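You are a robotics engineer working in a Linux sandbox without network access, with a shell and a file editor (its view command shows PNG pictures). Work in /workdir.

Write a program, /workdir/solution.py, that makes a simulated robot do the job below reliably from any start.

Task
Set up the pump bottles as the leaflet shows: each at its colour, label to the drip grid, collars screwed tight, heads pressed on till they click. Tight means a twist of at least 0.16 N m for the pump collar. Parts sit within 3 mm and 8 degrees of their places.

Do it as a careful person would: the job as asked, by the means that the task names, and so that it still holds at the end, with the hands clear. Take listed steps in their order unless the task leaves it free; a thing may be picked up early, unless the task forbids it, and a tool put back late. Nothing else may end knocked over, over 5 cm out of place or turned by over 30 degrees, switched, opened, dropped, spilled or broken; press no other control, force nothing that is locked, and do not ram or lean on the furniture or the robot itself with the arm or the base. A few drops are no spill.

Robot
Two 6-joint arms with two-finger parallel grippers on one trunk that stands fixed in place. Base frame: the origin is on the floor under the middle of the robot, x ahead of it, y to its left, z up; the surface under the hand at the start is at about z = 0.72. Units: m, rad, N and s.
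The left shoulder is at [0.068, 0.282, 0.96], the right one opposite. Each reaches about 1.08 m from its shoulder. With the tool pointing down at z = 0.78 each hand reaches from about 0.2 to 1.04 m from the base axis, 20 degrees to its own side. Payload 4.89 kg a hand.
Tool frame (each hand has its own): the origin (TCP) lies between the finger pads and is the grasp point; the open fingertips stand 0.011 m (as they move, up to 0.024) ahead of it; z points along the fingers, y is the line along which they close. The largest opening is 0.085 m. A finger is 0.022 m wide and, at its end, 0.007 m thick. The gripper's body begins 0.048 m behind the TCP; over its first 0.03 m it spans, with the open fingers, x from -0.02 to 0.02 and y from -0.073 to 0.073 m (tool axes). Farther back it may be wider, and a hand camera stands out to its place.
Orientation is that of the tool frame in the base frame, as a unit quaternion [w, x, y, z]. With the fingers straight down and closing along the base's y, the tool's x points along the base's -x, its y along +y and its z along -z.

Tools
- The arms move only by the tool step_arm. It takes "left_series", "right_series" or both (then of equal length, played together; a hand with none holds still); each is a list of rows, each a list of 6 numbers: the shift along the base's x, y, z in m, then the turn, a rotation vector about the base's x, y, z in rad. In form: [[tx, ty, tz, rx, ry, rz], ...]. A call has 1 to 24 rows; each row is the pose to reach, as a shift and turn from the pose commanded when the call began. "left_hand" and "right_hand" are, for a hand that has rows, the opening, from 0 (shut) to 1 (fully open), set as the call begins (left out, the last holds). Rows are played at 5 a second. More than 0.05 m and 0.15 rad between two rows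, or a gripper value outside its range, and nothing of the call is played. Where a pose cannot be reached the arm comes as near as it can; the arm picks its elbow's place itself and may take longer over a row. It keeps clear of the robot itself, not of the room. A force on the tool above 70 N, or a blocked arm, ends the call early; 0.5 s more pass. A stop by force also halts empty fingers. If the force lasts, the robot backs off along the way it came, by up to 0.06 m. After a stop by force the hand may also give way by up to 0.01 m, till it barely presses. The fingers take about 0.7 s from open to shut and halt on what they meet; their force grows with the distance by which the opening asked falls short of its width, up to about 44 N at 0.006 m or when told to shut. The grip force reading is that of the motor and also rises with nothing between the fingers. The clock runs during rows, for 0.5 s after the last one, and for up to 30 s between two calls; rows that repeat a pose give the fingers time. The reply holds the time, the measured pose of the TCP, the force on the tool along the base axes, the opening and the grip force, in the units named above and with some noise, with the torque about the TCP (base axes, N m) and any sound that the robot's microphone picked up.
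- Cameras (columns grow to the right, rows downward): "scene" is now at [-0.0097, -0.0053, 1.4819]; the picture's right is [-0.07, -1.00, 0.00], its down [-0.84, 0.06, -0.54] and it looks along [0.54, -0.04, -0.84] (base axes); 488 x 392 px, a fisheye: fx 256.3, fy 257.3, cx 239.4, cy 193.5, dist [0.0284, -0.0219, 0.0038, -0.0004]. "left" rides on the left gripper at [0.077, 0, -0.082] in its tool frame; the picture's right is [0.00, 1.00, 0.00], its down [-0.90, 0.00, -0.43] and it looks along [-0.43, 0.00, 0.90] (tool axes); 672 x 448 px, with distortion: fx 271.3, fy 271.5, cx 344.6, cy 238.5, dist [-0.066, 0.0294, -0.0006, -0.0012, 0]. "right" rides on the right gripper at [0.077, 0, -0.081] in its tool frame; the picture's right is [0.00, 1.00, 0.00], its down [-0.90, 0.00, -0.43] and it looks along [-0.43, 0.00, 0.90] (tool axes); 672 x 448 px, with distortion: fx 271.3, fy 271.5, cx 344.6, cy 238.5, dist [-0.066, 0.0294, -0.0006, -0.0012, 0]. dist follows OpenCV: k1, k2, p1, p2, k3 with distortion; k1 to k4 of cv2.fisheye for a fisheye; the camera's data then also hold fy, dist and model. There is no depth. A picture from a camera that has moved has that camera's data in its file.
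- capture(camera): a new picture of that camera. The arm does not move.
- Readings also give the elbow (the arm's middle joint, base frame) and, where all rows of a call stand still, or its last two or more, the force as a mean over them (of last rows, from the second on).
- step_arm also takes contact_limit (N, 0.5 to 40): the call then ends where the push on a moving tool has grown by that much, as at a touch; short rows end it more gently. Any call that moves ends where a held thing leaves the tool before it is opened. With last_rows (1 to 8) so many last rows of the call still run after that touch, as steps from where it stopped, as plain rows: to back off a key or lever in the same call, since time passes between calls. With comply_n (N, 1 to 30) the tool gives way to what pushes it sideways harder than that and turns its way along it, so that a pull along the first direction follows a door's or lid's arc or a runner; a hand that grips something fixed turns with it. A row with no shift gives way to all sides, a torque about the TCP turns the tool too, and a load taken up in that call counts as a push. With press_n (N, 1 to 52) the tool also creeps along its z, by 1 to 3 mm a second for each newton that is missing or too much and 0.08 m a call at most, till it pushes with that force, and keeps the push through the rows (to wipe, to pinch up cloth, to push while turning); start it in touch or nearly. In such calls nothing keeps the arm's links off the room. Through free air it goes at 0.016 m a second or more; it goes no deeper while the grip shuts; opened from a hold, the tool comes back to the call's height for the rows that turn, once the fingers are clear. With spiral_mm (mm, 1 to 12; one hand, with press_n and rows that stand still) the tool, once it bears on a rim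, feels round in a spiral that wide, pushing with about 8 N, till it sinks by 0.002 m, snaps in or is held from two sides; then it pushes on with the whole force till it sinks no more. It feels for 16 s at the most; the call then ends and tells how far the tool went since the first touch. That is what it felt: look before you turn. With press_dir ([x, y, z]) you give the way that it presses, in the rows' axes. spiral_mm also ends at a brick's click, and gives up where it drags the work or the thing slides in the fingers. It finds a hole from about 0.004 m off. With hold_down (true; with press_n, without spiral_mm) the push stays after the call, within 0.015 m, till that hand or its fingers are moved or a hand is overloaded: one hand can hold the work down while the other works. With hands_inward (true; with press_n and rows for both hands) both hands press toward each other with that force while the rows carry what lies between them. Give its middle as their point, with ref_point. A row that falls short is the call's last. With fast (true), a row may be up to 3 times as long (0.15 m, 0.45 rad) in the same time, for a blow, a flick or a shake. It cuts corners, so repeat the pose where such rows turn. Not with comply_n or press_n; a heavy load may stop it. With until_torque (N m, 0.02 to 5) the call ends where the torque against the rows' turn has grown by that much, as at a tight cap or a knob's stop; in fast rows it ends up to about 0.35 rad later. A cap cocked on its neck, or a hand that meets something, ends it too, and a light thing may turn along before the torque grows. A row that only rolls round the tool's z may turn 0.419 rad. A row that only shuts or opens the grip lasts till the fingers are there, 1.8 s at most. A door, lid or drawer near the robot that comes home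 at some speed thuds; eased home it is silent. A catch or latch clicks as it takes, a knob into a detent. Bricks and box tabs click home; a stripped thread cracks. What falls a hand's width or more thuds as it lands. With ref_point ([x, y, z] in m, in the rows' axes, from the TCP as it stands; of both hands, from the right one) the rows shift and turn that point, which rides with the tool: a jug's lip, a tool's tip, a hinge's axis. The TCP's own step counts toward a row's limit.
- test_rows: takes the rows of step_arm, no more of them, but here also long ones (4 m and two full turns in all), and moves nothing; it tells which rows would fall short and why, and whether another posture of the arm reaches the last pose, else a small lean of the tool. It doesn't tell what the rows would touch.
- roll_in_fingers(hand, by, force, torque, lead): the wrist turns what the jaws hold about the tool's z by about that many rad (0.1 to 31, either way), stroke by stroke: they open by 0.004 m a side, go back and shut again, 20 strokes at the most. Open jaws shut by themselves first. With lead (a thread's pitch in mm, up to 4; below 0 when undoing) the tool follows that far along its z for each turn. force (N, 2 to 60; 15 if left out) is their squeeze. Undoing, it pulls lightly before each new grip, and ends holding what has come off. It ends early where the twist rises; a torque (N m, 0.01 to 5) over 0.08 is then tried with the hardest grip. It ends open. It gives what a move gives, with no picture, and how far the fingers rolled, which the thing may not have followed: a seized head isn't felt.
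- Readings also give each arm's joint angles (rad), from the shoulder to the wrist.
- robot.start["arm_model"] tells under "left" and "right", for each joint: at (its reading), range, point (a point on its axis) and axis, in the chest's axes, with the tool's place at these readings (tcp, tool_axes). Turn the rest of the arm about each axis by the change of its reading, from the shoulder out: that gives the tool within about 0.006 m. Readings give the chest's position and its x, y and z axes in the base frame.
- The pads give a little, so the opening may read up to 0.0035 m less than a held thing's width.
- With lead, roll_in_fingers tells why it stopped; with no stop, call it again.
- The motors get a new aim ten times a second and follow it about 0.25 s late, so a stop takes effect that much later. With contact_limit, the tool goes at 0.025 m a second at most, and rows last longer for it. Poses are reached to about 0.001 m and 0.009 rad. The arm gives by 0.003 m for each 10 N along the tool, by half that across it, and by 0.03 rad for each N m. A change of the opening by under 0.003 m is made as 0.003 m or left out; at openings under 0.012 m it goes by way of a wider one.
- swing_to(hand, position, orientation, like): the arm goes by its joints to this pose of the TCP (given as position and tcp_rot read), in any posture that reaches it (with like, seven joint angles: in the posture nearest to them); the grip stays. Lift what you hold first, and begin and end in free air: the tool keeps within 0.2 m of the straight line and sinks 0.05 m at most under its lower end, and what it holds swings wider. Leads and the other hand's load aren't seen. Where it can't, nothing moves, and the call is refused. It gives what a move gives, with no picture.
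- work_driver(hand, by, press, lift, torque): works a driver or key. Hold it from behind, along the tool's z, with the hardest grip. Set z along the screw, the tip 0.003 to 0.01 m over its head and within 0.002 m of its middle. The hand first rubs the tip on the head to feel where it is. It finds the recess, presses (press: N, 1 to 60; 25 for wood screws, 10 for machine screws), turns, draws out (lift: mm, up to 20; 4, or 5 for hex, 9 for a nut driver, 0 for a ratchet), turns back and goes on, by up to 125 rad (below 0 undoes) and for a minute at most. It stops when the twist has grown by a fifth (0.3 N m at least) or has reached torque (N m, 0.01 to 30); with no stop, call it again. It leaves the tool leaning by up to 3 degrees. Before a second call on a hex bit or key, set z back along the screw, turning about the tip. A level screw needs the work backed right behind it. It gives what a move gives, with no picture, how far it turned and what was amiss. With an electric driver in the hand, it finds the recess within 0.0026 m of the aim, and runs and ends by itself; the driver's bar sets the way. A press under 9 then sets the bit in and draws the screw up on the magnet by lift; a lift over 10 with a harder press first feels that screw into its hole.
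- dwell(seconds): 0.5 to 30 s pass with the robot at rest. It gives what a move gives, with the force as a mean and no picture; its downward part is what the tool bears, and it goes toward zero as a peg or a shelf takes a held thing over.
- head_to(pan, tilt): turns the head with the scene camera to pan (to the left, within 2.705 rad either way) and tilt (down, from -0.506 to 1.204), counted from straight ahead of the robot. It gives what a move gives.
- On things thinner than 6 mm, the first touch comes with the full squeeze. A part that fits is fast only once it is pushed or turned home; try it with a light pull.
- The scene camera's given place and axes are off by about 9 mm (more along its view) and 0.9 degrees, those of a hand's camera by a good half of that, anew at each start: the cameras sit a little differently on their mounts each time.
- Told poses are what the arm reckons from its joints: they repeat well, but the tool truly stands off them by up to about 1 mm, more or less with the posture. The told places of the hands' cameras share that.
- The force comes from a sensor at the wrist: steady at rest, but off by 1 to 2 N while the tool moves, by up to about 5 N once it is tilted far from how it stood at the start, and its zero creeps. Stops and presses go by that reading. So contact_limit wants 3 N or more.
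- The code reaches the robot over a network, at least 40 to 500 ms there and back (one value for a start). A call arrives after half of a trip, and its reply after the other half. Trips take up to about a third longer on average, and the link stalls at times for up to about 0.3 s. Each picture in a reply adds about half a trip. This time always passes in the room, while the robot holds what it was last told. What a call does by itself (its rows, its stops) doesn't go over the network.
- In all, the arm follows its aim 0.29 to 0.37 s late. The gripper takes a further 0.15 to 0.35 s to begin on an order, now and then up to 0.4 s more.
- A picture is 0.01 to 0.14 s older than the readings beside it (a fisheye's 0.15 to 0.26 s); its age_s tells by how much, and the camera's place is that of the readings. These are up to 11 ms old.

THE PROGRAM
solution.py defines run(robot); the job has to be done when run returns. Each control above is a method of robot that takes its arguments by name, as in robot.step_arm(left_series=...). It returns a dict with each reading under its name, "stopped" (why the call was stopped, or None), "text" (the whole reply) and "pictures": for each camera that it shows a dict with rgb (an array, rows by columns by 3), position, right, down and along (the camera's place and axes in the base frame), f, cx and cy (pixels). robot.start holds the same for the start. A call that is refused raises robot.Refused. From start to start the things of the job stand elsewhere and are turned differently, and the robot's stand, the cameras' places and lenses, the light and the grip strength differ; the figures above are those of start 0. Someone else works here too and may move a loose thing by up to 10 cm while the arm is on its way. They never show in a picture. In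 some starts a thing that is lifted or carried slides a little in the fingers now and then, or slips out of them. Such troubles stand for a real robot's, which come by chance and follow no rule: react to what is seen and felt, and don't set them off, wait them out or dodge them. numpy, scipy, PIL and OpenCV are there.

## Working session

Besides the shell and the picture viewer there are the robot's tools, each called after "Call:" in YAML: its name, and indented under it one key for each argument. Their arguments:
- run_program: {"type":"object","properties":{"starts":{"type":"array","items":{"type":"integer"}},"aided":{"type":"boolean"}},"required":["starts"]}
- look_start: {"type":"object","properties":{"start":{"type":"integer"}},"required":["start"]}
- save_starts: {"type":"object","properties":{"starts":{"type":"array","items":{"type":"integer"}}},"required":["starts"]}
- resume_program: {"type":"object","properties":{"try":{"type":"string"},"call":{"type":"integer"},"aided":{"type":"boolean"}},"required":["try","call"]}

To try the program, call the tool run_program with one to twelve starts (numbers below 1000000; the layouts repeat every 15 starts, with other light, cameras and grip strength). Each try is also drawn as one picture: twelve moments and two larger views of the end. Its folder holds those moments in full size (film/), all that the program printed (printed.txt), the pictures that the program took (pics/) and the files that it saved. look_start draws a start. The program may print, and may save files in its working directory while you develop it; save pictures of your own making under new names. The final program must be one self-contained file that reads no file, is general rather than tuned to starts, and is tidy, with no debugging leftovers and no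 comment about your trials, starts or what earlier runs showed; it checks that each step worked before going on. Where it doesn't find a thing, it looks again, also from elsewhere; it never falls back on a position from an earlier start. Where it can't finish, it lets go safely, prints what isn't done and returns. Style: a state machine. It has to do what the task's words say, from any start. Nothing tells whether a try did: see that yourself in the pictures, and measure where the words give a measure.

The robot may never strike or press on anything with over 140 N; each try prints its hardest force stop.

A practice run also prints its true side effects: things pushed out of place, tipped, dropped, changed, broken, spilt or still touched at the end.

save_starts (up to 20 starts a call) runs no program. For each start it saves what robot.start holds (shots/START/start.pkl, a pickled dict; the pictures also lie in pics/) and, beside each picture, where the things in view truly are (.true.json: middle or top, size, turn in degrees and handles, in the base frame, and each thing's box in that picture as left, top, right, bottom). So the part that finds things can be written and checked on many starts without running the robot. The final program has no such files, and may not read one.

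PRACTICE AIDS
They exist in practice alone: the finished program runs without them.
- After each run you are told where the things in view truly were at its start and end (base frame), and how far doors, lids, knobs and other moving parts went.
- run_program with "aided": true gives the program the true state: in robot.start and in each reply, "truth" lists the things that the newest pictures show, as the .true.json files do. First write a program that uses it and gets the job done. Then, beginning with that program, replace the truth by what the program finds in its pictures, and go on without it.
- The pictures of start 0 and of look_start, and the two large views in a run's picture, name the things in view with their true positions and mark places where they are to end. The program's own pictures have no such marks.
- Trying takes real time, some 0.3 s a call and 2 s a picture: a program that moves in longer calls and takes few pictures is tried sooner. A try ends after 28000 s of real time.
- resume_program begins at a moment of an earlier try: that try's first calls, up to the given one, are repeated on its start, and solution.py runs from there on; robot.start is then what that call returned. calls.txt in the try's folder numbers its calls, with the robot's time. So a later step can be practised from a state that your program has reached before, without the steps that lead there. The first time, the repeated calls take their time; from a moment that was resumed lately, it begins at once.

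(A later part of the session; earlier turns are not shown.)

```bash
cd /workdir && ls src dev && wc -l src/*.py && cat build.sh && cat src/a_geom.py src/b_shapes.py
```

```text
dev:
base.py
crops.py
d1.py
d2.py
d3.py
d4.py
d5.py
d6.py
d7.py
dims.py
drop0.py
e30.py
e31.py
e32.py
edit.py
exp1.py
exp2.py
exp3.py
exp4.py
kin.py
leaf005.png
leaf007.png
leaf010.png
leaf012.png
leaf014.png
lib.py
m1.png
m13.pkl
m2.png
m3.png
mont.py
mounts.pkl
o.png
o2.png
scenes.png
seg.sh
summ.py
t1.py
t10.py
t11.py
t12.py
t13.py
t14.py
t15.py
t16.py
t17.py
t18.py
t19.py
t2.py
t20.py
t21.py
t22.py
t23.py
t3.py
t4.py
t5.py
t6.py
t7.py
t8.py
t9.py
trace.py
util.py

src:
a_geom.py
b_shapes.py
c_view.py
d_search.py
e_arm.py
f_job.py
  261 src/a_geom.py
  156 src/b_shapes.py
  165 src/c_view.py
  275 src/d_search.py
  171 src/e_arm.py
  598 src/f_job.py
 1626 total
#!/bin/sh
cd /workdir; cat src/a_geom.py src/b_shapes.py src/c_view.py src/d_search.py src/e_arm.py src/f_job.py > solution.py
[ "$1" = final ] || cat dev/trace.py >> solution.py
python3 -m py_compile solution.py && wc -l solution.py
"""Sets up the pump bottles in their stand: drip grid, bottles, inserts, collars and heads.

The left arm does the work and finds everything with its own camera. Things are spotted by their
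colours and placed by fitting their known shapes to the edges in the pictures.
"""

import enum
import itertools
from collections import Counter
from dataclasses import dataclass, replace
from functools import cached_property, lru_cache

import cv2
import numpy as np
from scipy.optimize import least_squares
from scipy.spatial.transform import Rotation

MM = 0.001
DEG = np.pi / 180
EX, EY, EZ = np.eye(3)


# ----------------------------------------------------------------------------------------------
# Geometry
# ----------------------------------------------------------------------------------------------

def unit(v):
    return v / np.maximum(np.linalg.norm(v, axis=-1, keepdims=True), 1e-12)


def turn(vector):
    return cv2.Rodrigues(np.asarray(vector, float))[0]


def turn_of(matrix):
    return Rotation.from_matrix(matrix).as_rotvec()


def ramp(value, low, high):
    return np.clip((value - low) / (high - low), 0, 1)


def wrap(angle, period=2 * np.pi):
    return (angle + period / 2) % period - period / 2


def lattice(xs, ys, zs):
    return np.stack(np.meshgrid(xs, ys, zs), -1).reshape(-1, 3).astype(float)


class Pose:
    """A rigid frame: origin p and axes R (columns)."""

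    def __init__(self, p=(0, 0, 0), R=np.eye(3)):
        self.p, self.R = np.array(p, float), np.array(R, float)

    @staticmethod
    def upright(x, y, z, yaw=0.0):
        return Pose((x, y, z), turn(EZ * yaw))

    def __matmul__(self, other):
        return Pose(self.at(other.p), self.R @ other.R)

    def inverse(self):
        return Pose(-self.p @ self.R, self.R.T)

    def at(self, local):
        return np.asarray(local, float) @ self.R.T + self.p

    def local(self, points):
        return (np.asarray(points, float) - self.p) @ self.R

    def shifted(self, shift):
        return Pose(self.p + shift, self.R)

    def raised(self, height):
        return self.shifted(EZ * height)

    def spun(self, angle):
        """Turned about the vertical through its own origin."""
        return Pose(self.p, turn(EZ * angle) @ self.R)

    def twisted(self, twist):
        """Moved by a twist: the shift of the base's origin, then a rotation vector."""
        spin, at = twist[3:], self.p
        return Pose(at + twist[:3] + np.cross(spin, at), turn(spin) @ self.R)

    @property
    def yaw(self):
        return np.arctan2(self.R[1, 0] - self.R[0, 1], self.R[0, 0] + self.R[1, 1])

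    @property
    def lean(self):
        return np.arccos(np.clip(self.R[2, 2], -1, 1))

    def distance(self, other):
        return np.linalg.norm(self.p - other.p)

    def level_distance(self, other):
        return np.linalg.norm(self.p[:2] - other.p[:2])

    def angle(self, other):
        return np.linalg.norm(turn_of(self.R @ other.R.T))


def slide(direction, spread):
    """A freedom of a fit: a shift along a direction, with its expected spread."""
    return np.r_[direction, 0, 0, 0] * spread


def swing(axis, pivot, spread):
    """A freedom of a fit: a turn about an axis through a pivot, with its expected spread."""
    return np.r_[np.cross(pivot, axis), axis] * spread


# ----------------------------------------------------------------------------------------------
# Shapes: edges to look for, and solids that hide them (given in mm)
# ----------------------------------------------------------------------------------------------

class Shape:
    def __init__(self, spacing=2.0):
        self.spacing = spacing * MM
        self.points, self.tangents, self.facings = np.zeros((3, 0, 3))
        self.radii = np.zeros(0)
        self.solids, self.hollows = [], []
        self.low, self.high = np.full(3, np.inf), np.full(3, -np.inf)

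    def _add(self, points, tangents, radius=0.0, facing=(0, 0, 0)):
        self.points = np.vstack([self.points, points])
        self.tangents = np.vstack([self.tangents, np.broadcast_to(tangents, points.shape)])
        self.facings = np.vstack([self.facings, np.broadcast_to(facing, points.shape)])
        self.radii = np.r_[self.radii, np.full(len(points), radius)]

    def line(self, a, b, radius=0.0, facing=(0, 0, 0)):
        """A sharp edge or, with a radius, the outlines of a rod (of its quarter that faces one way)."""
        a, b = np.array(a) * MM, np.array(b) * MM
        n = max(1, int(np.linalg.norm(b - a) / self.spacing + 0.37))
        points = a + np.outer((np.arange(n) + 1) / (n + 1), b - a)
        for side in ((1, -1) if radius else (0,)):
            self._add(points, unit(b - a), side * radius * MM, facing)

    def rectangle(self, middle, a, b, trim=1.0):
        middle, a, b = (np.array(v, float) for v in (middle, a, b))
        for along, across in ((a, b), (b, a)):
            along = along - unit(along) * trim
            for side in (-1, 1):
                self.line(middle + side * across - along, middle + side * across + along)

    def circle(self, z, radius, rounding=0.0, upward=1):
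        """A sharp circular edge or, with a rounding, the outlines of the rounded upper or lower edge of a drum."""
        n = max(16, 4 * int(1.57 * radius * MM / self.spacing + 0.63))
        angle = (np.arange(n) + 0.5) * 2 * np.pi / n
        outward = np.c_[np.cos(angle), np.sin(angle), np.zeros(n)]
        points = (outward * (radius - rounding) + EZ * (z - upward * rounding)) * MM
        for side in ((1, -1) if rounding else (0,)):
            self._add(points, np.cross(EZ, outward), side * rounding * MM, abs(side) * unit(outward + EZ * upward))

    def _solid(self, depth, low, high, hollow):
        (self.hollows if hollow else self.solids).append(depth)
        if not hollow:
            self.low, self.high = np.minimum(self.low, low), np.maximum(self.high, high)

    def block(self, low, high, rounding=0.0, hollow=False):
        low, high, r = np.array(low) * MM, np.array(high) * MM, rounding * MM

        def depth(p):
            q = np.abs(p - (low + high) / 2) - (high - low) / 2 + r
            return r - np.linalg.norm(np.maximum(q, 0), axis=-1) - np.minimum(q.max(-1), 0)
        self._solid(depth, low, high, hollow)

    def rounded_block(self, low, high, rounding):
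        """A solid block with its outline."""
        self.block(low, high, rounding)
        middle, half = np.add(low, high) / 2, np.subtract(high, low) / 2 - rounding
        for axis, first, second in itertools.product(range(3), (-1, 1), (-1, 1)):
            facing, along = np.roll([0, first, second], axis), np.eye(3)[axis]
            self.line(middle + (facing - along) * half, middle + (facing + along) * half, rounding, unit(facing))

    def drum(self, z0, z1, radius, rounding=0.0, hollow=False):
        z0, z1, radius, r = z0 * MM, z1 * MM, radius * MM, rounding * MM

        def depth(p):
            a = np.hypot(p[..., 0], p[..., 1]) - radius + r
            b = np.abs(p[..., 2] - (z0 + z1) / 2) - (z1 - z0) / 2 + r
            return r - np.hypot(np.maximum(a, 0), np.maximum(b, 0)) - np.minimum(np.maximum(a, b), 0)
        self._solid(depth, (-radius, -radius, z0), (radius, radius, z1), hollow)

    def rounded_drum(self, z0, z1, radius, rounding):
        """A solid drum with its outline."""
        self.drum(z0, z1, radius, rounding)
        self.circle(z0, radius, rounding, -1)
        self.circle(z1, radius, rounding, 1)
        self.line((0, 0, z0 + rounding), (0, 0, z1 - rounding), radius)

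    def wedge(self, low, high):
        """The half of a block that lies under the slope from its lower front edge to its upper back edge."""
        low, high = np.array(low) * MM, np.array(high) * MM
        self.block(low / MM, high / MM)
        self.hollows.append(lambda p: (p - low) @ unit(np.cross(EX, high - low)))

    def depth(self, points):
        """How deep points lie inside the shape; below zero, how far outside."""
        depth = np.max([solid(points) for solid in self.solids], axis=0)
        for hollow in self.hollows:
            depth = np.minimum(depth, -hollow(points))
        return depth

    @property
    def middle(self):
        return (self.low + self.high) / 2

    @cached_property
    def skin(self):
        """Points spread over the shape's surface."""
        step = max(4 * MM, self.spacing)
        points = lattice(*(np.linspace(a, b, int((b - a) / step) + 2) for a, b in zip(self.low, self.high)))
        return points[np.abs(self.depth(points) - step / 4) < step / 2]

    def edges(self, eye):
        """The edge points that show from a point of the shape's own frame, and their directions."""
        sight = eye - self.points
        sight = sight - self.tangents * np.sum(sight * self.tangents, 1, keepdims=True)
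        sine = np.clip(np.abs(self.radii) / np.linalg.norm(sight, axis=1), 0, 1)[:, None]
        aside = np.cross(self.tangents, unit(sight)) * np.sign(self.radii)[:, None]
        outward = aside * np.sqrt(1 - sine ** 2) + unit(sight) * sine
        points = self.points + np.abs(self.radii)[:, None] * outward
        shown = np.sum((outward - 0.7 * self.facings) * self.facings, 1) >= 0
        shown &= ~self.hides(points, eye, -0.15 * MM)
        return points[shown], self.tangents[shown]

    def hides(self, points, eye, margin):
        """Which points have this shape, grown by a margin, between them and the eye."""
        ray = eye - points
        ray = np.where(np.abs(ray) < 1e-9, 1e-9, ray)
        pad = max(margin, 0)
        a, b = (self.low - pad - points) / ray, (self.high + pad - points) / ray
        near, far = np.maximum(np.minimum(a, b).max(1), 0), np.minimum(np.maximum(a, b).min(1), 1)
        crossing = np.flatnonzero(near < far)
        steps = near[crossing, None] + (far - near)[crossing, None] * np.linspace(0, 1, 28) ** 1.6
        depth = self.depth(points[crossing, None] + steps[..., None] * ray[crossing, None])
        hidden = np.zeros(len(points), bool)
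        hidden[crossing] = depth.max(1) > -margin
        return hidden


class Assembly:
    """Shapes that move as one, each with its pose in their common frame."""

    def __init__(self, parts):
        self.parts = parts

    def edges(self, eye):
        edges = [shape.edges(place.local(eye)) for shape, place in self.parts]
        points = np.vstack([place.at(points) for (_, place), (points, _) in zip(self.parts, edges)])
        tangents = np.vstack([tangents @ place.R.T for (_, place), (_, tangents) in zip(self.parts, edges)])
        owners = np.repeat(np.arange(len(edges)), [len(points) for points, _ in edges])
        shown = np.ones(len(points), bool)
        for number, (shape, place) in enumerate(self.parts):
            others = shown & (owners != number)
            shown[others] = ~shape.hides(place.local(points[others]), place.local(eye), 0.6 * MM)
        return points[shown], tangents[shown]


# ----------------------------------------------------------------------------------------------
# The things of the job. Each stands on its frame's origin; label, spout and grid face its -y.
# ----------------------------------------------------------------------------------------------

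TABLE_Z = 0.720
TRAY_Z = TABLE_Z + 4 * MM
RACK_Z = TABLE_Z + 93 * MM
POCKET_X = (-75.0, 0.0, 75.0)
POCKET_Y = 32.15
GRID_Y = -43.0
STAND_FLOOR = 12.0
STAND_TOP = 40.0
BAR_PITCH = 9.32
BOTTLE_HEIGHT = 114.0
COLLAR_SEAT, THREAD_START = 102.0, 110.8
HEAD_SEAT, STEM_TOP = 136.0, 145.0
THREAD_LEAD = 3 * MM / (2 * np.pi)
RACK_SPAN = 130.0
COLOURS = ("teal", "orange", "purple")


def stand_shape():
    s = Shape(4)
    s.block((-117, -2, 0), (117, 69, STAND_TOP))
    s.block((-117, -68.7, 0), (117, 69, STAND_FLOOR))
    s.block((-100.5, GRID_Y - 23.5, 0), (100.5, GRID_Y + 23.5, 16.6))
    s.block((-95.8, GRID_Y - 18.8, STAND_FLOOR), (95.8, GRID_Y + 18.8, 30), hollow=True)
    for x in POCKET_X:
        s.block((x - 23.2, POCKET_Y - 23.2, STAND_FLOOR), (x + 23.2, POCKET_Y + 23.2, 60), hollow=True)
        s.rectangle((x, POCKET_Y, STAND_TOP), (23.2, 0, 0), (0, 23.2, 0))
        s.rectangle((x, 1.87, STAND_TOP + 0.2), (20, 0, 0), (0, 4.27, 0))
        s.line((x - 19, -2.4, 24.4), (x + 19, -2.4, 24.4))
        for side in (-20, 20):
            s.line((x + side, -2.4, 24.4), (x + side, -2.4, STAND_TOP))
    s.line((-117, 69, STAND_TOP), (117, 69, STAND_TOP))
    for side in (-117, 117):
        s.line((side, -2, STAND_TOP), (side, 69, STAND_TOP))
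        s.line((side, -68.7, STAND_FLOOR), (side, -2, STAND_FLOOR))
    s.rectangle((0, GRID_Y, 16.6), (95.8, 0, 0), (0, 18.8, 0))
    s.rectangle((0, GRID_Y, 16.6), (100.5, 0, 0), (0, 23.5, 0))
    return s


def grid_shape():
    s = Shape(6)
    s.rounded_block((-95, -18, 0), (95, 18, 14), 1.0)
    for x in np.arange(-9, 10) * BAR_PITCH:
        s.rectangle((x, 0, 14), (2.25, 0, 0), (0, 16, 0))
    return s


def bottle_shape():
    s = Shape(3)
    s.rounded_block((-22.55, -22.55, 0), (22.55, 22.55, 98.2), 5.4)
    s.rectangle((0, -22.7, 64), (16.6, 0, 0), (0, 0, 21.15))
    s.spacing = 1.5 * MM
    s.drum(97, BOTTLE_HEIGHT, 12)
    s.drum(98, 120, 8, hollow=True)
    s.circle(BOTTLE_HEIGHT, 8)
    s.circle(BOTTLE_HEIGHT - 0.3, 12)
    s.line((0, 0, 100), (0, 0, 113), 12)
    return s


def insert_shape(whole=True):
    """Its origin is under the flange, where it hangs in the rack or in a bottle."""
    s = Shape(1.5)
    for bottom, top, radius in ((0, 3, 12), (0, 17, 7), (14, 31, 3.5), (-29, 2, 7.25), (-84, -26, 2.3)):
        if whole or bottom >= 0:
            s.rounded_drum(bottom, top, radius, 1)
    return s


def collar_shape(whole=True):
    """Its side mirrors what is around it, so an upright one is best placed by its top alone."""
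    s = Shape(1.5)
    s.drum(0, 17, 15.15)
    s.drum(-1, 30, 7.3, hollow=True)
    s.circle(17, 15.15)
    s.circle(17, 7.3)
    if whole:
        s.drum(0, 16, 16.1)
        s.drum(-1, 15, 12.6, hollow=True)
        s.circle(0, 16.1)
        s.circle(0, 12.6)
    return s


def head_shape():
    s = Shape(1.5)
    s.drum(0, 17, 10.35, 1.25)
    s.circle(17, 10.35, 1.25, 1)
    s.circle(0, 10.35, 0.5, -1)
    s.line((0, 0, 0), (0, 0, 15.75), 10.35)
    s.block((-2.8, -27, 10.4), (2.8, 0, 16), 2.8)
    s.line((0, -11, 13.2), (0, -23.5, 13.2), 2.8)
    s.line((0, -24, 12.9), (0, -27.5, 10.25), 2.8)
    s.line((-2.5, -28.4, 10.25), (2.5, -28.4, 10.25))
    return s


def rack_shape():
    """The bridge in which the inserts hang; its origin is on its top."""
    s = Shape()
    s.block((-95, -18, -12), (95, 18, -1.5))
    for side in (-91, 91):
        s.block((side - 4, -18, -89), (side + 4, 18, -1.5))
    return s


def tray_shape():
    """Its rim."""
    s = Shape(4)
    s.block((-120, -140, 0), (120, 140, 16))
    s.block((-116, -136, -5), (116, 136, 40), hollow=True)
    s.rectangle((0, 0, 15.7), (120, 0, 0), (0, 140, 0), trim=12)
    return s


def leaflet_shape():
    """A card that leans back; its origin is under its foot."""
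    s = Shape(10)
    s.wedge((-210, 0, 0), (210, 153, 265))
    s.rectangle((0, 76.5, 133.5), (210, 0, 0), (0, 76.5, 131.5))
    return s


def fingertip(opening):
    """How far the fingertips stand ahead of the TCP at this opening."""
    link = 57.15 * MM
    return 24.3 * MM - link + np.sqrt(link ** 2 - (opening / 2 - 5.2 * MM) ** 2)


@lru_cache
def gripper_shape(opening, with_camera=False):
    """In the tool's frame."""
    s = Shape()
    if with_camera:
        s.block((30, -25, -115), (100, 25, -65))
    half, tip = opening / 2 / MM, fingertip(opening) / MM
    for side in (-1, 1):
        for width, inner, outer, back, front in ((11, half, half + 7.5, tip - 38, tip),
                                                 (8, half + 1, half + 13.5, tip - 50, tip - 7),
                                                 (19, half + 2, half + 17, tip - 60, tip - 42),
                                                 (19, min(half + 2, half / 2 + 9), 70, tip - 100, tip - 54)):
            s.block((-width, min(side * inner, side * outer), back), (width, max(side * inner, side * outer), front))
    s.block((-30, -40, -130), (30, 40, -68))
    return s


STAND, RACK, TRAY, LEAFLET = stand_shape(), rack_shape(), tray_shape(), leaflet_shape()
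GRID, BOTTLE, HEAD = grid_shape(), bottle_shape(), head_shape()
INSERT, INSERT_TOP = insert_shape(), insert_shape(whole=False)
COLLAR, COLLAR_TOP = collar_shape(), collar_shape(whole=False)
```

```bash
cd /workdir && cat src/c_view.py
```

```text
# ----------------------------------------------------------------------------------------------
# Pictures, and fitting shapes to their edges
# ----------------------------------------------------------------------------------------------

def told_pose(picture):
    axes = np.column_stack([picture["right"], picture["down"], picture["along"]])
    return Pose(picture["position"], Rotation.from_matrix(axes).as_matrix())


class View:
    """A picture of a hand camera. The mount is the camera's true pose in its told pose."""

    def __init__(self, picture, mount, screens=()):
        self.rgb = np.asarray(picture["rgb"], np.float32)
        gain = np.clip(195 / max(np.percentile(self.rgb.mean(-1), 90), 1), 1, 3)
        self.smooth = cv2.GaussianBlur(self.rgb * np.float32(gain), (0, 0), 0.6)
        self.told = told_pose(picture)
        self.camera = self.told @ mount
        self.focal = np.array([picture["f"], picture["fy"]])
        self.centre = np.array([picture["cx"], picture["cy"]])
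        self.dist = np.array(picture["dist"], float)
        self.size = np.array(self.rgb.shape[1::-1])
        self.screens = list(screens)

    @property
    def mount(self):
        return self.told.inverse() @ self.camera

    @cached_property
    def features(self):
        """Maps of how teal, purple, orange, blue, colourless and dark the picture is."""
        level = np.log(self.smooth + 8)
        red, blue = level[..., 0] - level[..., 1], level[..., 2] - level[..., 1]
        maps = {"teal": ramp(-red - np.maximum(blue, 0), 0.18, 0.5),
                "purple": ramp(np.minimum(2 * red, blue), 0.12, 0.32),
                "orange": ramp(np.minimum(1.5 * red, -blue), 0.42, 0.58),
                "blue": ramp(np.minimum(-red, 1.3 * blue), 0.08, 0.18),
                "grey": 1 - ramp(np.hypot(red, blue), 0.1, 0.25),
                "dark": -level.mean(-1)}
        maps["vivid"] = np.max([maps[colour] for colour in COLOURS], axis=0)
        return maps

    def feature(self, name, points):
        return self.sample(self.project(points), self.features[name])

    def patchiness(self, name, points, size):
        """How much a feature stands out at these points as a patch of about this size."""
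        spread = size * self.focal[0] / (self.camera.p[2] - points[:, 2].mean())
        inner, outer = (cv2.GaussianBlur(self.features[name], (0, 0), share * spread) for share in (0.3, 1.0))
        pixels = self.project(points)
        return self.sample(pixels, inner - outer) * self.inside(pixels)

    def project(self, points, camera=None):
        local = (camera or self.camera).local(points)
        xy = np.clip(local[..., :2] / np.maximum(local[..., 2:], 1e-4), -3, 3)
        x, y = xy[..., 0], xy[..., 1]
        k1, k2, p1, p2, k3 = self.dist
        r2 = x * x + y * y
        gain = 1 + r2 * (k1 + r2 * (k2 + r2 * k3))
        bent = np.stack([x * gain + 2 * p1 * x * y + p2 * (r2 + 2 * x * x),
                         y * gain + 2 * p2 * x * y + p1 * (r2 + 2 * y * y)], -1)
        return bent * self.focal + self.centre

    def inside(self, pixels, border=3):
        return np.all((pixels >= border) & (pixels <= self.size - 1 - border), axis=-1)

    def sample(self, pixels, image=None):
        image = self.smooth if image is None else image
        flat = np.asarray(pixels, np.float32).reshape(-1, 2)
        padded = np.resize(flat, (len(flat) // 1024 + 1, 1024, 2))
        values = cv2.remap(image, padded, None, cv2.INTER_LINEAR, borderMode=cv2.BORDER_REPLICATE)
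        return values.reshape(-1, *image.shape[2:])[:len(flat)].reshape(*pixels.shape[:-1], *image.shape[2:])

    def sees(self, points, screens=()):
        """Which points lie in the picture with none of the known things before them."""
        seen = self.inside(self.project(points))
        for shape, pose in (*self.screens, *screens):
            seen &= ~shape.hides(pose.local(points), pose.local(self.camera.p), 1.2 * MM)
        return seen

    def outline(self, shape, pose, screens=()):
        """The shape's visible edge points (own frame), their pixels and the edges' normals there."""
        points, tangents = shape.edges(pose.local(self.camera.p))
        keep = self.sees(pose.at(points), screens)
        points, tangents = points[keep], tangents[keep]
        pixels = self.project(pose.at(points))
        along = unit(self.project(pose.at(points + tangents * 1e-4)) - pixels)
        return points, pixels, along[:, ::-1] * (1, -1)

    def find_edges(self, pixels, normals, reach):
        """Offset of the best edge within reach of each pixel along its normal, and its strength."""
        offsets = np.arange(-reach - 1.5, reach + 1.6, 0.5)
        along = normals[:, ::-1] * (1, -1)
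        line = pixels[:, None] + offsets[:, None] * normals[:, None]
        profile = sum(self.sample(line + side * along[:, None]) for side in (-1.2, 0, 1.2)) / 3
        slope = np.linalg.norm(profile[:, 2:] - profile[:, :-2], axis=-1)
        before, here, after = slope[:, :-2], slope[:, 1:-1], slope[:, 2:]
        offsets = offsets[2:-2]
        worth = np.where((here >= before) & (here > after), np.sqrt(here), 0) * np.exp(-0.7 * (offsets / reach) ** 2)
        best = np.arange(len(pixels)), worth.argmax(1)
        curve = np.minimum(before[best] - 2 * here[best] + after[best], -1e-6)
        found = offsets[best[1]] + 0.25 * (before[best] - after[best]) / curve
        strength = np.where(worth[best] > 0, here[best], 0)
        return np.where(strength > 0, found, 0), strength


@dataclass
class Fit:
    """Outcome of a fit: the pose, how many edge points were expected and the share that was found."""
    pose: Pose
    count: int
    support: float

    @property
    def evidence(self):
        return self.count * (self.support - 0.35)


def fit_shape(shape, pose, views, freedoms, reaches=(5, 3, 2, 1.5), screens=(), mount_spread=None):
    """Move a shape within its freedoms until its edges lie on those of the pictures.

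    With mount_spread the camera's mount is fitted along with it and the views are updated.
    """
    freedoms = np.array(freedoms)
    n = len(freedoms)
    amounts = np.zeros(n + (0 if mount_spread is None else 6))
    first_mount = views[0].mount

    def poses(x):
        if mount_spread is None:
            return pose.twisted(x[:n] @ freedoms), first_mount
        change = x[n:] * mount_spread
        return pose.twisted(x[:n] @ freedoms), first_mount @ Pose(change[:3], turn(change[3:]))

    def misses(x, matches):
        placed, mount = poses(x)
        return np.concatenate([np.sum((view.project(placed.at(points), view.told @ mount) - found) * normals, 1)
                               for view, points, normals, found in matches])

    for reach in reaches:
        matches, strengths = [], []
        for view in views:
            points, pixels, normals = view.outline(shape, poses(amounts)[0], screens)
            if len(points):
                offsets, strength = view.find_edges(pixels, normals, reach)
                matches.append((view, points, normals, pixels + offsets[:, None] * normals))
                strengths.append(strength)
        if not matches:
            return Fit(pose, 0, 0.0)
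        strength = np.concatenate(strengths)
        trust = np.clip((strength - 3) / 20, 0, 1)
        miss = misses(amounts, matches)
        slopes = np.column_stack([(misses(amounts + 1e-3 * e, matches) - miss) / 1e-3 for e in np.eye(len(amounts))])
        step = np.zeros(len(amounts))
        for scale in reach * np.array([0.8, 0.6, 0.4, 0.3, 0.25, 0.25]):
            weights = trust / (1 + ((miss + slopes @ step) / scale) ** 2) ** 2
            step = -np.linalg.solve(slopes.T * weights @ slopes + np.eye(len(step)), slopes.T * weights @ miss + amounts)
        amounts = amounts + step
        if mount_spread is not None:
            for view in views:
                view.camera = view.told @ poses(amounts)[1]
    found = (np.abs(misses(amounts, matches)) < 0.8) & (strength > 7)
    return Fit(poses(amounts)[0], len(found), found.mean())
```

```bash
cd /workdir && cat src/d_search.py
```

```text
# ----------------------------------------------------------------------------------------------
# Finding things: spotted by their colours, then placed by their edges
# ----------------------------------------------------------------------------------------------

FLOORS = (TRAY_Z, TABLE_Z)
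QUARTER_TURNS = tuple(Pose().spun(k * np.pi / 2) for k in (1, 2, 3))
BAR_SHIFTS = tuple(Pose((k * BAR_PITCH * MM, 0, 0)) for k in (-2, -1, 1, 2))


def ring(radius, z, count=8):
    angle = np.arange(count) * 2 * np.pi / count
    return [(radius * np.cos(a), radius * np.sin(a), z) for a in angle]


def dots(xs, ys, zs):
    return list(lattice(xs, ys, zs))


class Clue:
    """A feature that is stronger, by about the full amount, at some points of a thing than at others (mm)."""

    def __init__(self, feature, inside, outside, full, needed=True):
        self.feature, self.least = feature, -np.inf if needed else 0.4
        self.points = np.array(inside + outside) * MM
        self.weights = np.r_[np.ones(len(inside)) / len(inside), -np.ones(len(outside)) / max(len(outside), 1)] / full

    def rate(self, view, origins, yaws):
        c, s = np.cos(yaws)[:, None], np.sin(yaws)[:, None]
        x, y, z = self.points.T
        points = origins[:, None] + np.stack([c * x - s * y, s * x + c * y, 0 * c + z], -1)
        return np.clip(view.feature(self.feature, points) @ self.weights, self.least, 1.5)


@dataclass(eq=False)
class Look:
    """How a thing looks. Its first clue doesn't depend on how it is turned."""
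    shape: Shape
    clues: list
    yaws: range         # degrees: the turns that look different
    floors: tuple       # the heights at which it can stand
    support: float      # the share of its edges that must be found
    spacing: float      # how near two of them can stand
    lookalikes: tuple = ()  # other poses, in its own frame, that are easily taken for the true one
    reaches: tuple = (5, 3, 2, 1.5)     # pixels: how far from where it was spotted its edges are sought
    grain: float = 2 * MM   # between the places at which it is sought


def bottle_look(colour):
    return Look(BOTTLE, [
        Clue(colour, ring(17, 98), ring(42, 98), 0.7),
        Clue("vivid", ring(14, 3), [], 0.8),
        Clue("dark", ring(3, 114, 4), ring(10, 114), 0.3, needed=False),
        Clue(colour, dots((-19, 0, 19), (-19, 19), 98) + dots((-19, 19), 0, 98),
             dots((-28, 28), (-12, 12), 98) + dots((-12, 12), (-28, 28), 98), 0.6),
        Clue("grey", dots((-13, 13), -22.7, (48, 64, 80)), dots((-20, 20), -22.7, (48, 64, 80)), 0.5, needed=False)],
        range(0, 360, 6), FLOORS, 0.5, 40 * MM, QUARTER_TURNS)


TABS = [dots((x - 14, x, x + 14), (1, 3), STAND_TOP) for x in POCKET_X]
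STAND_LOOK = Look(STAND, [
    Clue("vivid", ring(2, STAND_TOP, 3), ring(27, STAND_TOP, 6), 0.7),
    *[Clue("vivid", tab, dots((x - 27, x + 27), 2, STAND_TOP) + dots(x, -22, STAND_TOP), 0.8)
      for tab, x in zip(TABS, POCKET_X)],
    Clue("dark", dots(POCKET_X, (22, 42), STAND_TOP), dots(POCKET_X, (-38, -48), STAND_FLOOR), 0.3, needed=False)],
    range(0, 360, 2), (TABLE_Z,), 0.55, 130 * MM, reaches=(8, 5, 3, 2, 1.5))
GRID_LOOK = Look(GRID, [
    Clue("grey", ring(10, 14, 4), ring(45, 14), 0.7),
    Clue("grey", dots(range(-80, 81, 40), (-13, 13), 14), dots(range(-80, 81, 40), (-27, 27), 10), 0.9),
    *[Clue("grey", dots(side * np.array([86, 90, 93]), (-8, 8), 14),
           dots(side * np.array([98, 101, 105]), (-8, 8), 10), 0.8) for side in (-1, 1)]],
    range(0, 180, 3), FLOORS, 0.55, 100 * MM, BAR_SHIFTS)
INSERT_LOOK = Look(INSERT_TOP, [
    Clue("grey", ring(9, 2), ring(16, 0), 0.8),
    Clue("grey", dots(0, 0, (15, 28)), [], 0.9),
    Clue("dark", ring(16, 0), ring(3, 3, 3) + ring(1, 28, 3), 0.3)], range(1), (RACK_Z,), 0.55, 22 * MM)
COLLAR_LOOK = Look(COLLAR_TOP, [
    Clue("dark", ring(3.5, 17, 4), ring(11.3, 17), 1.4),
    Clue("grey", ring(11.3, 17), ring(23, 10), 0.6)], range(1), FLOORS, 0.6, 28 * MM)
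HEAD_LOOK = Look(HEAD, [
    Clue("dark", ring(7, 13, 6), ring(20, 9), 0.7),
    Clue("dark", ring(18, 13, 12), ring(7, 13, 6) + ring(26, 13, 6), -0.3),
    Clue("grey", ring(6, 14, 6), ring(20, 9), 0.7),
    Clue("dark", dots(0, (-17, -21, -25), 13), dots((-8, 8), (-17, -21, -25), 13), 0.6)],
    range(0, 360, 6), FLOORS, 0.68, 20 * MM)
TRAY_LOOK = Look(TRAY, [
    Clue("blue", ring(105, 4, 12), ring(200, 0, 12), 0.8),
    *[Clue("blue", dots(side * 110, (-120, -40, 40, 120), 8), dots(side * 130, (-120, -40, 40, 120), 8), 0.8)
      for side in (-1, 1)],
    Clue("blue", dots((-100, 0, 100), (-130, 130), 8), dots((-100, 0, 100), (-150, 150), 8), 0.8)],
    range(0, 180, 3), (TABLE_Z,), 0.4, 200 * MM, reaches=(8, 5, 3, 2, 1.5), grain=6 * MM)
LEAFLET_LOOK = Look(LEAFLET, [
    Clue("grey", ring(2, 14, 3), ring(45, 14, 12), 0.5),
    Clue("grey", dots(range(-200, 201, 50), 5, 9), dots(range(-200, 201, 50), -12, 0), 0.9),
    *[Clue("grey", dots(side * 203, 8, 14) + dots(side * 203, 23, 40), dots(side * 222, (5, 20), 0), 0.9)
      for side in (-1, 1)]],
    range(0, 360, 3), (TABLE_Z,), 0.4, 400 * MM, reaches=(8, 5, 3, 2, 1.5), grain=8 * MM)


def standing(pose, spread=4 * MM, height=0.4 * MM):
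    """The freedoms of a thing that stands upright."""
    return [slide(EX, spread), slide(EY, spread), slide(EZ, height), swing(EZ, pose.p, 8 * DEG)]


def adrift(pose):
    """The freedoms of a thing as seen by a camera whose own pose is in doubt."""
    return standing(pose, 8 * MM, 8 * MM) + [swing(axis, pose.p, 1 * DEG) for axis in (EX, EY)]


def places(centre, radius, grain, heights):
    offsets = np.arange(-radius, radius, grain)
    points = lattice(offsets, offsets, heights)
    return points[np.hypot(points[:, 0], points[:, 1]) < radius] + (centre[0], centre[1], 0)


def spot(look, view, centre, radius, screens, most=5):
    """The places within a circle at which a picture's colours best suit a thing, with their scores."""
    origins = places(centre, radius, look.grain, look.floors[0])
    middle = EZ * look.clues[0].points[0, 2]
    origins = origins[view.inside(view.project(origins + middle), 8)]
    yaws, score = np.zeros(len(origins)), np.ones(len(origins))
    for number, clue in enumerate(look.clues):
        if number == 1:
            best = np.argsort(-score)[:3000]
            best = np.repeat(best[view.sees(origins[best] + middle, screens)], len(look.yaws))
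            origins, score, yaws = origins[best], score[best], np.resize(look.yaws, len(best)) * DEG
        rating = clue.rate(view, origins, yaws)
        origins, yaws, score = (a[rating > 0.3] for a in (origins, yaws, score * rating))
    spots = []
    while len(score) and len(spots) < most:
        best = score.argmax()
        spots.append((score[best], Pose.upright(*origins[best], yaws[best])))
        apart = np.linalg.norm(origins - origins[best], axis=1) > 15 * MM
        apart |= np.abs(wrap(yaws - yaws[best])) > 150 * DEG
        origins, yaws, score = origins[apart], yaws[apart], score[apart]
    return spots


def distinct(fits, support, shape, spacing):
    """The well supported fits, the surest first, and only one for each thing."""
    found = []
    for fit in sorted(fits, key=lambda fit: -fit.evidence):
        middle = fit.pose.at(shape.middle)
        if fit.support > support and all(np.linalg.norm(other.pose.at(shape.middle) - middle) > spacing for other in found):
            found.append(fit)
    return found


def find(look, views, centre, radius, screens=(), hints=(), freedoms=standing):
    """All things of one look within a circle, the surest first. Hints are poses to try in any case."""
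    def fit(pose):
        return fit_shape(look.shape, pose, views, freedoms(pose), look.reaches, screens)

    fits = []
    spots = sorted((s for view in views for s in spot(look, view, centre, radius, screens)), key=lambda s: -s[0])
    for pose in [*hints, *(pose for _, pose in spots[:16])]:
        if not any(other.pose.distance(pose) < 4 * MM and other.support > look.support + 0.1 for other in fits):
            first = fit(pose)
            if first.evidence > 0:
                best = max([first] + [fit(first.pose @ other) for other in look.lookalikes], key=lambda f: f.evidence)
                if best.count > 40:
                    fits.append(best)
    return distinct(fits, look.support, look.shape, look.spacing)


@dataclass(eq=False)
class Tumbled:
    """How a thing looks that may have fallen. Angles are in degrees."""
    shape: Shape
    feature: str
    thickness: float
    rests: list         # the ways in which it can lie: how far its axis leans, and its spin about that axis
    lookalikes: tuple
    mirrors: bool = False   # only its upper side shows its own colour
    support: float = 0.6

    @cached_property
    def turns(self):
        angles = [(yaw, lean, spin) for lean, spin in self.rests for yaw in range(0, 360, 12)]
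        return Rotation.from_euler("ZYZ", angles, degrees=True).as_matrix()

    @cached_property
    def probes(self):
        """For each turn, points within the shape and around it, from its middle."""
        points = np.random.default_rng(0).uniform(self.shape.low - 9 * MM, self.shape.high + 9 * MM, (30000, 3))
        depth = self.shape.depth(points)
        probes = []
        for axes in self.turns:
            turned = (points - self.shape.middle) @ axes.T
            shown = np.abs(turned[:, 2] - turned[depth > 0, 2].max() + 2 * MM) < (3 * MM if self.mirrors else 1)
            probes.append([turned[shown & where][:30] for where in (depth > 0.5 * MM, np.abs(depth + 6 * MM) < 2 * MM)])
        return np.array(probes)

    def spot(self, views, centre, radius, screens):
        """Poses that suit the patches of its colour that no known thing accounts for."""
        middles = places(centre, radius, 3 * MM, np.arange(TABLE_Z + 7 * MM, RACK_Z, 4 * MM))
        score = sum(view.patchiness(self.feature, middles, self.thickness) for view in views)
        middles = middles[np.argsort(-score)[:40000]]
        for shape, pose in screens:
            middles = middles[shape.depth(pose.local(middles)) < -4 * MM]
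        spots = []
        for _ in range(8):
            near = np.linalg.norm(middles - middles[:1], axis=1) < np.linalg.norm(self.shape.high - self.shape.middle)
            patch, middles = middles[near][:900:3], middles[~near]
            if len(patch):
                ratings = sum(view.feature(self.feature, patch[:, None, None, None] + self.probes).mean(-1) @ (1, -1)
                              for view in views)
                for turns in np.split(np.arange(len(self.turns)), len(self.rests)):
                    best = turns[ratings[:, turns].max(0).argmax()]
                    pose = Pose(patch[ratings[:, best].argmax()], self.turns[best]) @ Pose(-self.shape.middle)
                    spots.append((ratings[:, best].max(), pose))
        return [pose for _, pose in sorted(spots, key=lambda rated: -rated[0])[:16]]

    def fit(self, pose, views, screens, reaches=(5, 3, 2, 1.5)):
        freedoms = [slide(axis, 3 * MM) for axis in np.eye(3)]
        freedoms += [swing(axis, pose.at(self.shape.middle), 8 * DEG) for axis in pose.R.T]
        return fit_shape(self.shape, pose, views, freedoms, reaches, screens)

    def settle(self, pose, views, screens):
        """The best fit near a pose, or near one that looks like it."""
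        best, last = self.fit(pose, views, screens, (8, 5, 3, 2, 1.5)), 0
        while best.evidence > last + 10:
            last = best.evidence
            others = [self.fit(best.pose @ other, views, screens) for other in self.lookalikes]
            best = max([best] + others, key=lambda fit: fit.evidence)
        return best

    def rests_on(self, pose, things):
        """Whether it touches a floor or one of these things."""
        skin = pose.at(self.shape.skin)
        gaps = [-shape.depth(other.local(skin)).max() for shape, other in things]
        return -8 * MM < min(gaps + [skin[:, 2].min() - TRAY_Z]) < 4 * MM

    def find(self, views, centre, radius, screens, hints=()):
        fits = [self.settle(pose, views, screens) for pose in (*hints, *self.spot(views, centre, radius, screens))]
        return distinct([fit for fit in fits if self.rests_on(fit.pose, screens)], self.support, self.shape, self.thickness)


def upturned(height):
    """A thing's pose, in its own frame, when turned on its head about its y axis."""
    return Pose(EZ * height * MM, turn(EY * np.pi))


def bottle_tumbled(colour):
    return Tumbled(BOTTLE, colour, 45 * MM, [(0, 0), (70, 0), (90, 0), (110, 0)], (*QUARTER_TURNS, upturned(98)))


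GRID_TUMBLED = Tumbled(GRID, "grey", 36 * MM, [(0, 0), (12, 0), (15, 90)], BAR_SHIFTS)
INSERT_TUMBLED = Tumbled(INSERT, "grey", 16 * MM, [(40, 0), (65, 0), (83, 0), (97, 0), (115, 0)], ())
COLLAR_TUMBLED = Tumbled(COLLAR, "grey", 28 * MM, [(0, 0), (90, 0), (180, 0)], (upturned(17),), mirrors=True)
HEAD_TUMBLED = Tumbled(HEAD, "grey", 20 * MM, [(0, 0), (90, 16), (90, 164), (180, 0)], (upturned(17),))


def calibrate_mount(views, stand):
    """Correct the views' mount so that the stand shows in one place from all of them; gives the stand's fit."""
    spread = np.array([5 * MM, 5 * MM, 9 * MM, DEG, DEG, DEG])
    marks = np.array(dots((-100, 0, 100), 55, STAND_TOP) + dots((-100, 100), -55, STAND_FLOOR)) * MM
    sightings = [(view, view.project(fit.pose.at(marks))) for view in views
                 for fit in find(STAND_LOOK, [view], stand.p, 40 * MM, freedoms=adrift)[:1] if fit.support > 0.7]
    if len(sightings) < 3:
        return Fit(stand, 0, 0.0)

    def poses(x):
        return Pose(x[:3], turn(x[3:6])), stand.shifted((x[6], x[7], 0)).spun(x[8])

    def misses(x):
        mount, placed = poses(x)
        return np.r_[np.ravel([view.project(placed.at(marks), view.told @ mount) - seen for view, seen in sightings]),
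                     x[:6] / spread]

    mount, stand = poses(least_squares(misses, np.zeros(9), loss="soft_l1", x_scale=0.01).x)
    for view in views:
        view.camera = view.told @ mount
    return fit_shape(STAND, stand, views, standing(stand), (3, 2, 1.5, 1.5), mount_spread=spread)
```

```bash
cd /workdir && cat src/e_arm.py
```

```text
# ----------------------------------------------------------------------------------------------
# The arms
# ----------------------------------------------------------------------------------------------

FULL_OPENING = 0.085
SHOULDER = np.array([0.06, 0.42, 0.96])     # where the first two axes of the left arm meet
LONGEST_STRETCH = 0.803
GIVE = 0.5 * MM                             # how far the arm yields to a newton along the tool


def tool_axes(heading, tilt=0.0):
    """The tool pointing down, then leant by tilt toward a heading; its camera trails behind."""
    return turn(EZ * heading) @ turn(-EY * tilt) @ np.diag([-1.0, 1.0, -1.0])


def heading_of(tool):
    return np.arctan2(-tool.R[0, 1], tool.R[1, 1])


def posture(tool):
    """For a pose of the left tool: the way that the arm points, and what upper arm and forearm must span."""
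    along = tool.R[:, 2]
    wrist = tool.p - along * 0.242 - SHOULDER
    bearing = np.arctan2(wrist[1], wrist[0]) + np.arcsin(min(0.134 / np.hypot(wrist[0], wrist[1]), 1))
    across = turn(EZ * bearing) @ EY
    span = wrist - 0.1 * unit(np.cross(along, across))
    return bearing, np.linalg.norm(span - across * (span @ across))


def roll_of(tool):
    """About the angle of the wrist's last joint."""
    return wrap(heading_of(tool) - posture(tool)[0])


def reachable(tool):
    return posture(tool)[1] < LONGEST_STRETCH and abs(roll_of(tool)) < 2.8


def within_reach(tool):
    """The pose, drawn toward the shoulder as far as the arm's length demands."""
    for _ in range(100):
        if posture(tool)[1] < LONGEST_STRETCH:
            break
        tool = tool.shifted(unit((SHOULDER - tool.p) * (1, 1, 0)) * 4 * MM)
    return tool


def backed(tool, height):
    """The pose that much higher on the line along which the open fingers come and go."""
    way = EZ - tool.R[:, 2]
    return tool.shifted(way * height / way[2])


class Stopped(Exception):
    """A move ended early that was not meant to."""


class Arm:
    def __init__(self, robot, side):
        self.robot, self.side = robot, side
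        self.reply = robot.start
        self.pose = self.measured()
        self.mount = Pose()
        self.told_mounts = []
        self._note_camera(robot.start["pictures"][side])

    def reading(self, name):
        return np.array(self.reply[f"{self.side}_{name}"])

    def measured(self):
        w, x, y, z = self.reading("tcp_rot")
        return Pose(self.reading("position"), Rotation.from_quat([x, y, z, w]).as_matrix())

    @property
    def opening(self):
        return float(self.reading("opening"))

    @property
    def wrist(self):
        return self.reading("joint angles")[-1]

    @property
    def push(self):
        return self.reading("ft_force")[2]

    @property
    def twist(self):
        return self.reading("ft_torque")[2]

    @property
    def heard_click(self):
        sounds = [line for line in self.reply["text"].splitlines() if "heard" in line]
        return any("snap" in line or "click" in line for line in sounds)

    def _note_camera(self, picture):
        """Average the camera's told place on the tool; it then gives the tool's pose with less noise."""
        told = told_pose(picture)
        self.told_mounts.append(self.measured().inverse() @ told)
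        turns = Rotation.from_matrix([m.R for m in self.told_mounts])
        self.told_mount = Pose(np.median([m.p for m in self.told_mounts], 0), turns.mean().as_matrix())
        self.pose = told @ self.told_mount.inverse()

    def look(self):
        picture = self.robot.capture(camera=self.side)["pictures"][self.side]
        self._note_camera(picture)
        return View(picture, self.mount, [(gripper_shape(round(self.opening, 4)), self.pose)])

    def vantage(self, point, heading, tilt, distance):
        """The tool's pose from which the camera sees a point from this far, clear of the fingers."""
        axes = tool_axes(heading, tilt)
        camera = Pose(R=axes) @ self.told_mount
        return within_reach(Pose(point - camera.at(unit(np.array([0, -0.14, 1])) * distance), axes))

    def step(self, rows, opening=None, **options):
        """One call with rows that count from the pose commanded last; tells whether they ran to their end."""
        options[f"{self.side}_series"] = np.asarray(rows, float).tolist()
        if opening is not None:
            options[f"{self.side}_hand"] = float(np.clip(opening / FULL_OPENING, 0, 1))
        self.reply = self.robot.step_arm(**options)
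        self.pose = self.measured()
        if self.reply["stopped"] and not options.keys() & {"contact_limit", "until_torque", "press_n"}:
            raise Stopped(self.reply["stopped"])
        return not self.reply["stopped"]

    def rest(self, rows=3, **options):
        return self.step(np.zeros((rows, 6)), **options)

    def set_fingers(self, opening):
        self.rest(1, opening=opening)

    def move(self, *goals, stride=0.04, rest=2, **options):
        """Go through the goals in straight lines, a stride for each row, and rest at the last."""
        poses, start = [], self.pose
        for goal in goals:
            spin = turn_of(goal.R @ start.R.T)
            n = int(max(start.distance(goal) / stride, np.linalg.norm(spin) / 0.125)) + 1
            poses += [Pose(start.p + (goal.p - start.p) * k / n, turn(spin * k / n) @ start.R) for k in range(1, n + 1)]
            start = goal
        poses += [start] * rest
        for first in range(0, len(poses), 24):
            batch = poses[first:first + 24]
            if not self.step([np.r_[p.p - self.pose.p, turn_of(p.R @ self.pose.R.T)] for p in batch], **options):
                return False
            if self.pose.distance(batch[-1]) < 1.5 * MM:
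                self.pose = batch[-1]
        return True

    def travel(self, goal, height, **options):
        """Go to a pose by way of a height, turning the way that the wrist's range allows."""
        start, end = (within_reach(p.raised(max(height - p.p[2], 0))) for p in (self.pose, goal))
        spin = roll_of(end) - roll_of(start) + wrap(posture(end)[0] - posture(start)[0])
        lean = turn_of(end.spun(-spin).R @ start.R.T)
        shares = np.linspace(0, 1, int(abs(spin) / 1.2) + 2)
        way = [Pose(start.p + (end.p - start.p) * k, turn(lean * k) @ start.R).spun(spin * k) for k in shares]
        self.move(*map(within_reach, way), goal, **options)
        if self.pose.distance(goal) > 10 * MM:
            raise Stopped("the arm fell short")

    def roll(self, angle, rise=0.0, pace=0.4, **options):
        """Turn the upright tool about its axis in one call, rising evenly."""
        n = int(np.ceil(abs(angle) / pace - 1e-6)) or 1
        shares = np.minimum(np.arange(1, min(n + 2, 24) + 1) / n, 1)
        return self.step(np.outer(shares, (0, 0, rise, 0, 0, angle)), **options)

    def ease(self, free_push):
        """Back off until the tool no longer bears on what is under it."""
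        for _ in range(3):
            if self.push - free_push > 2:
                self.move(self.pose.raised(0.9 * GIVE * (self.push - free_push)))
```

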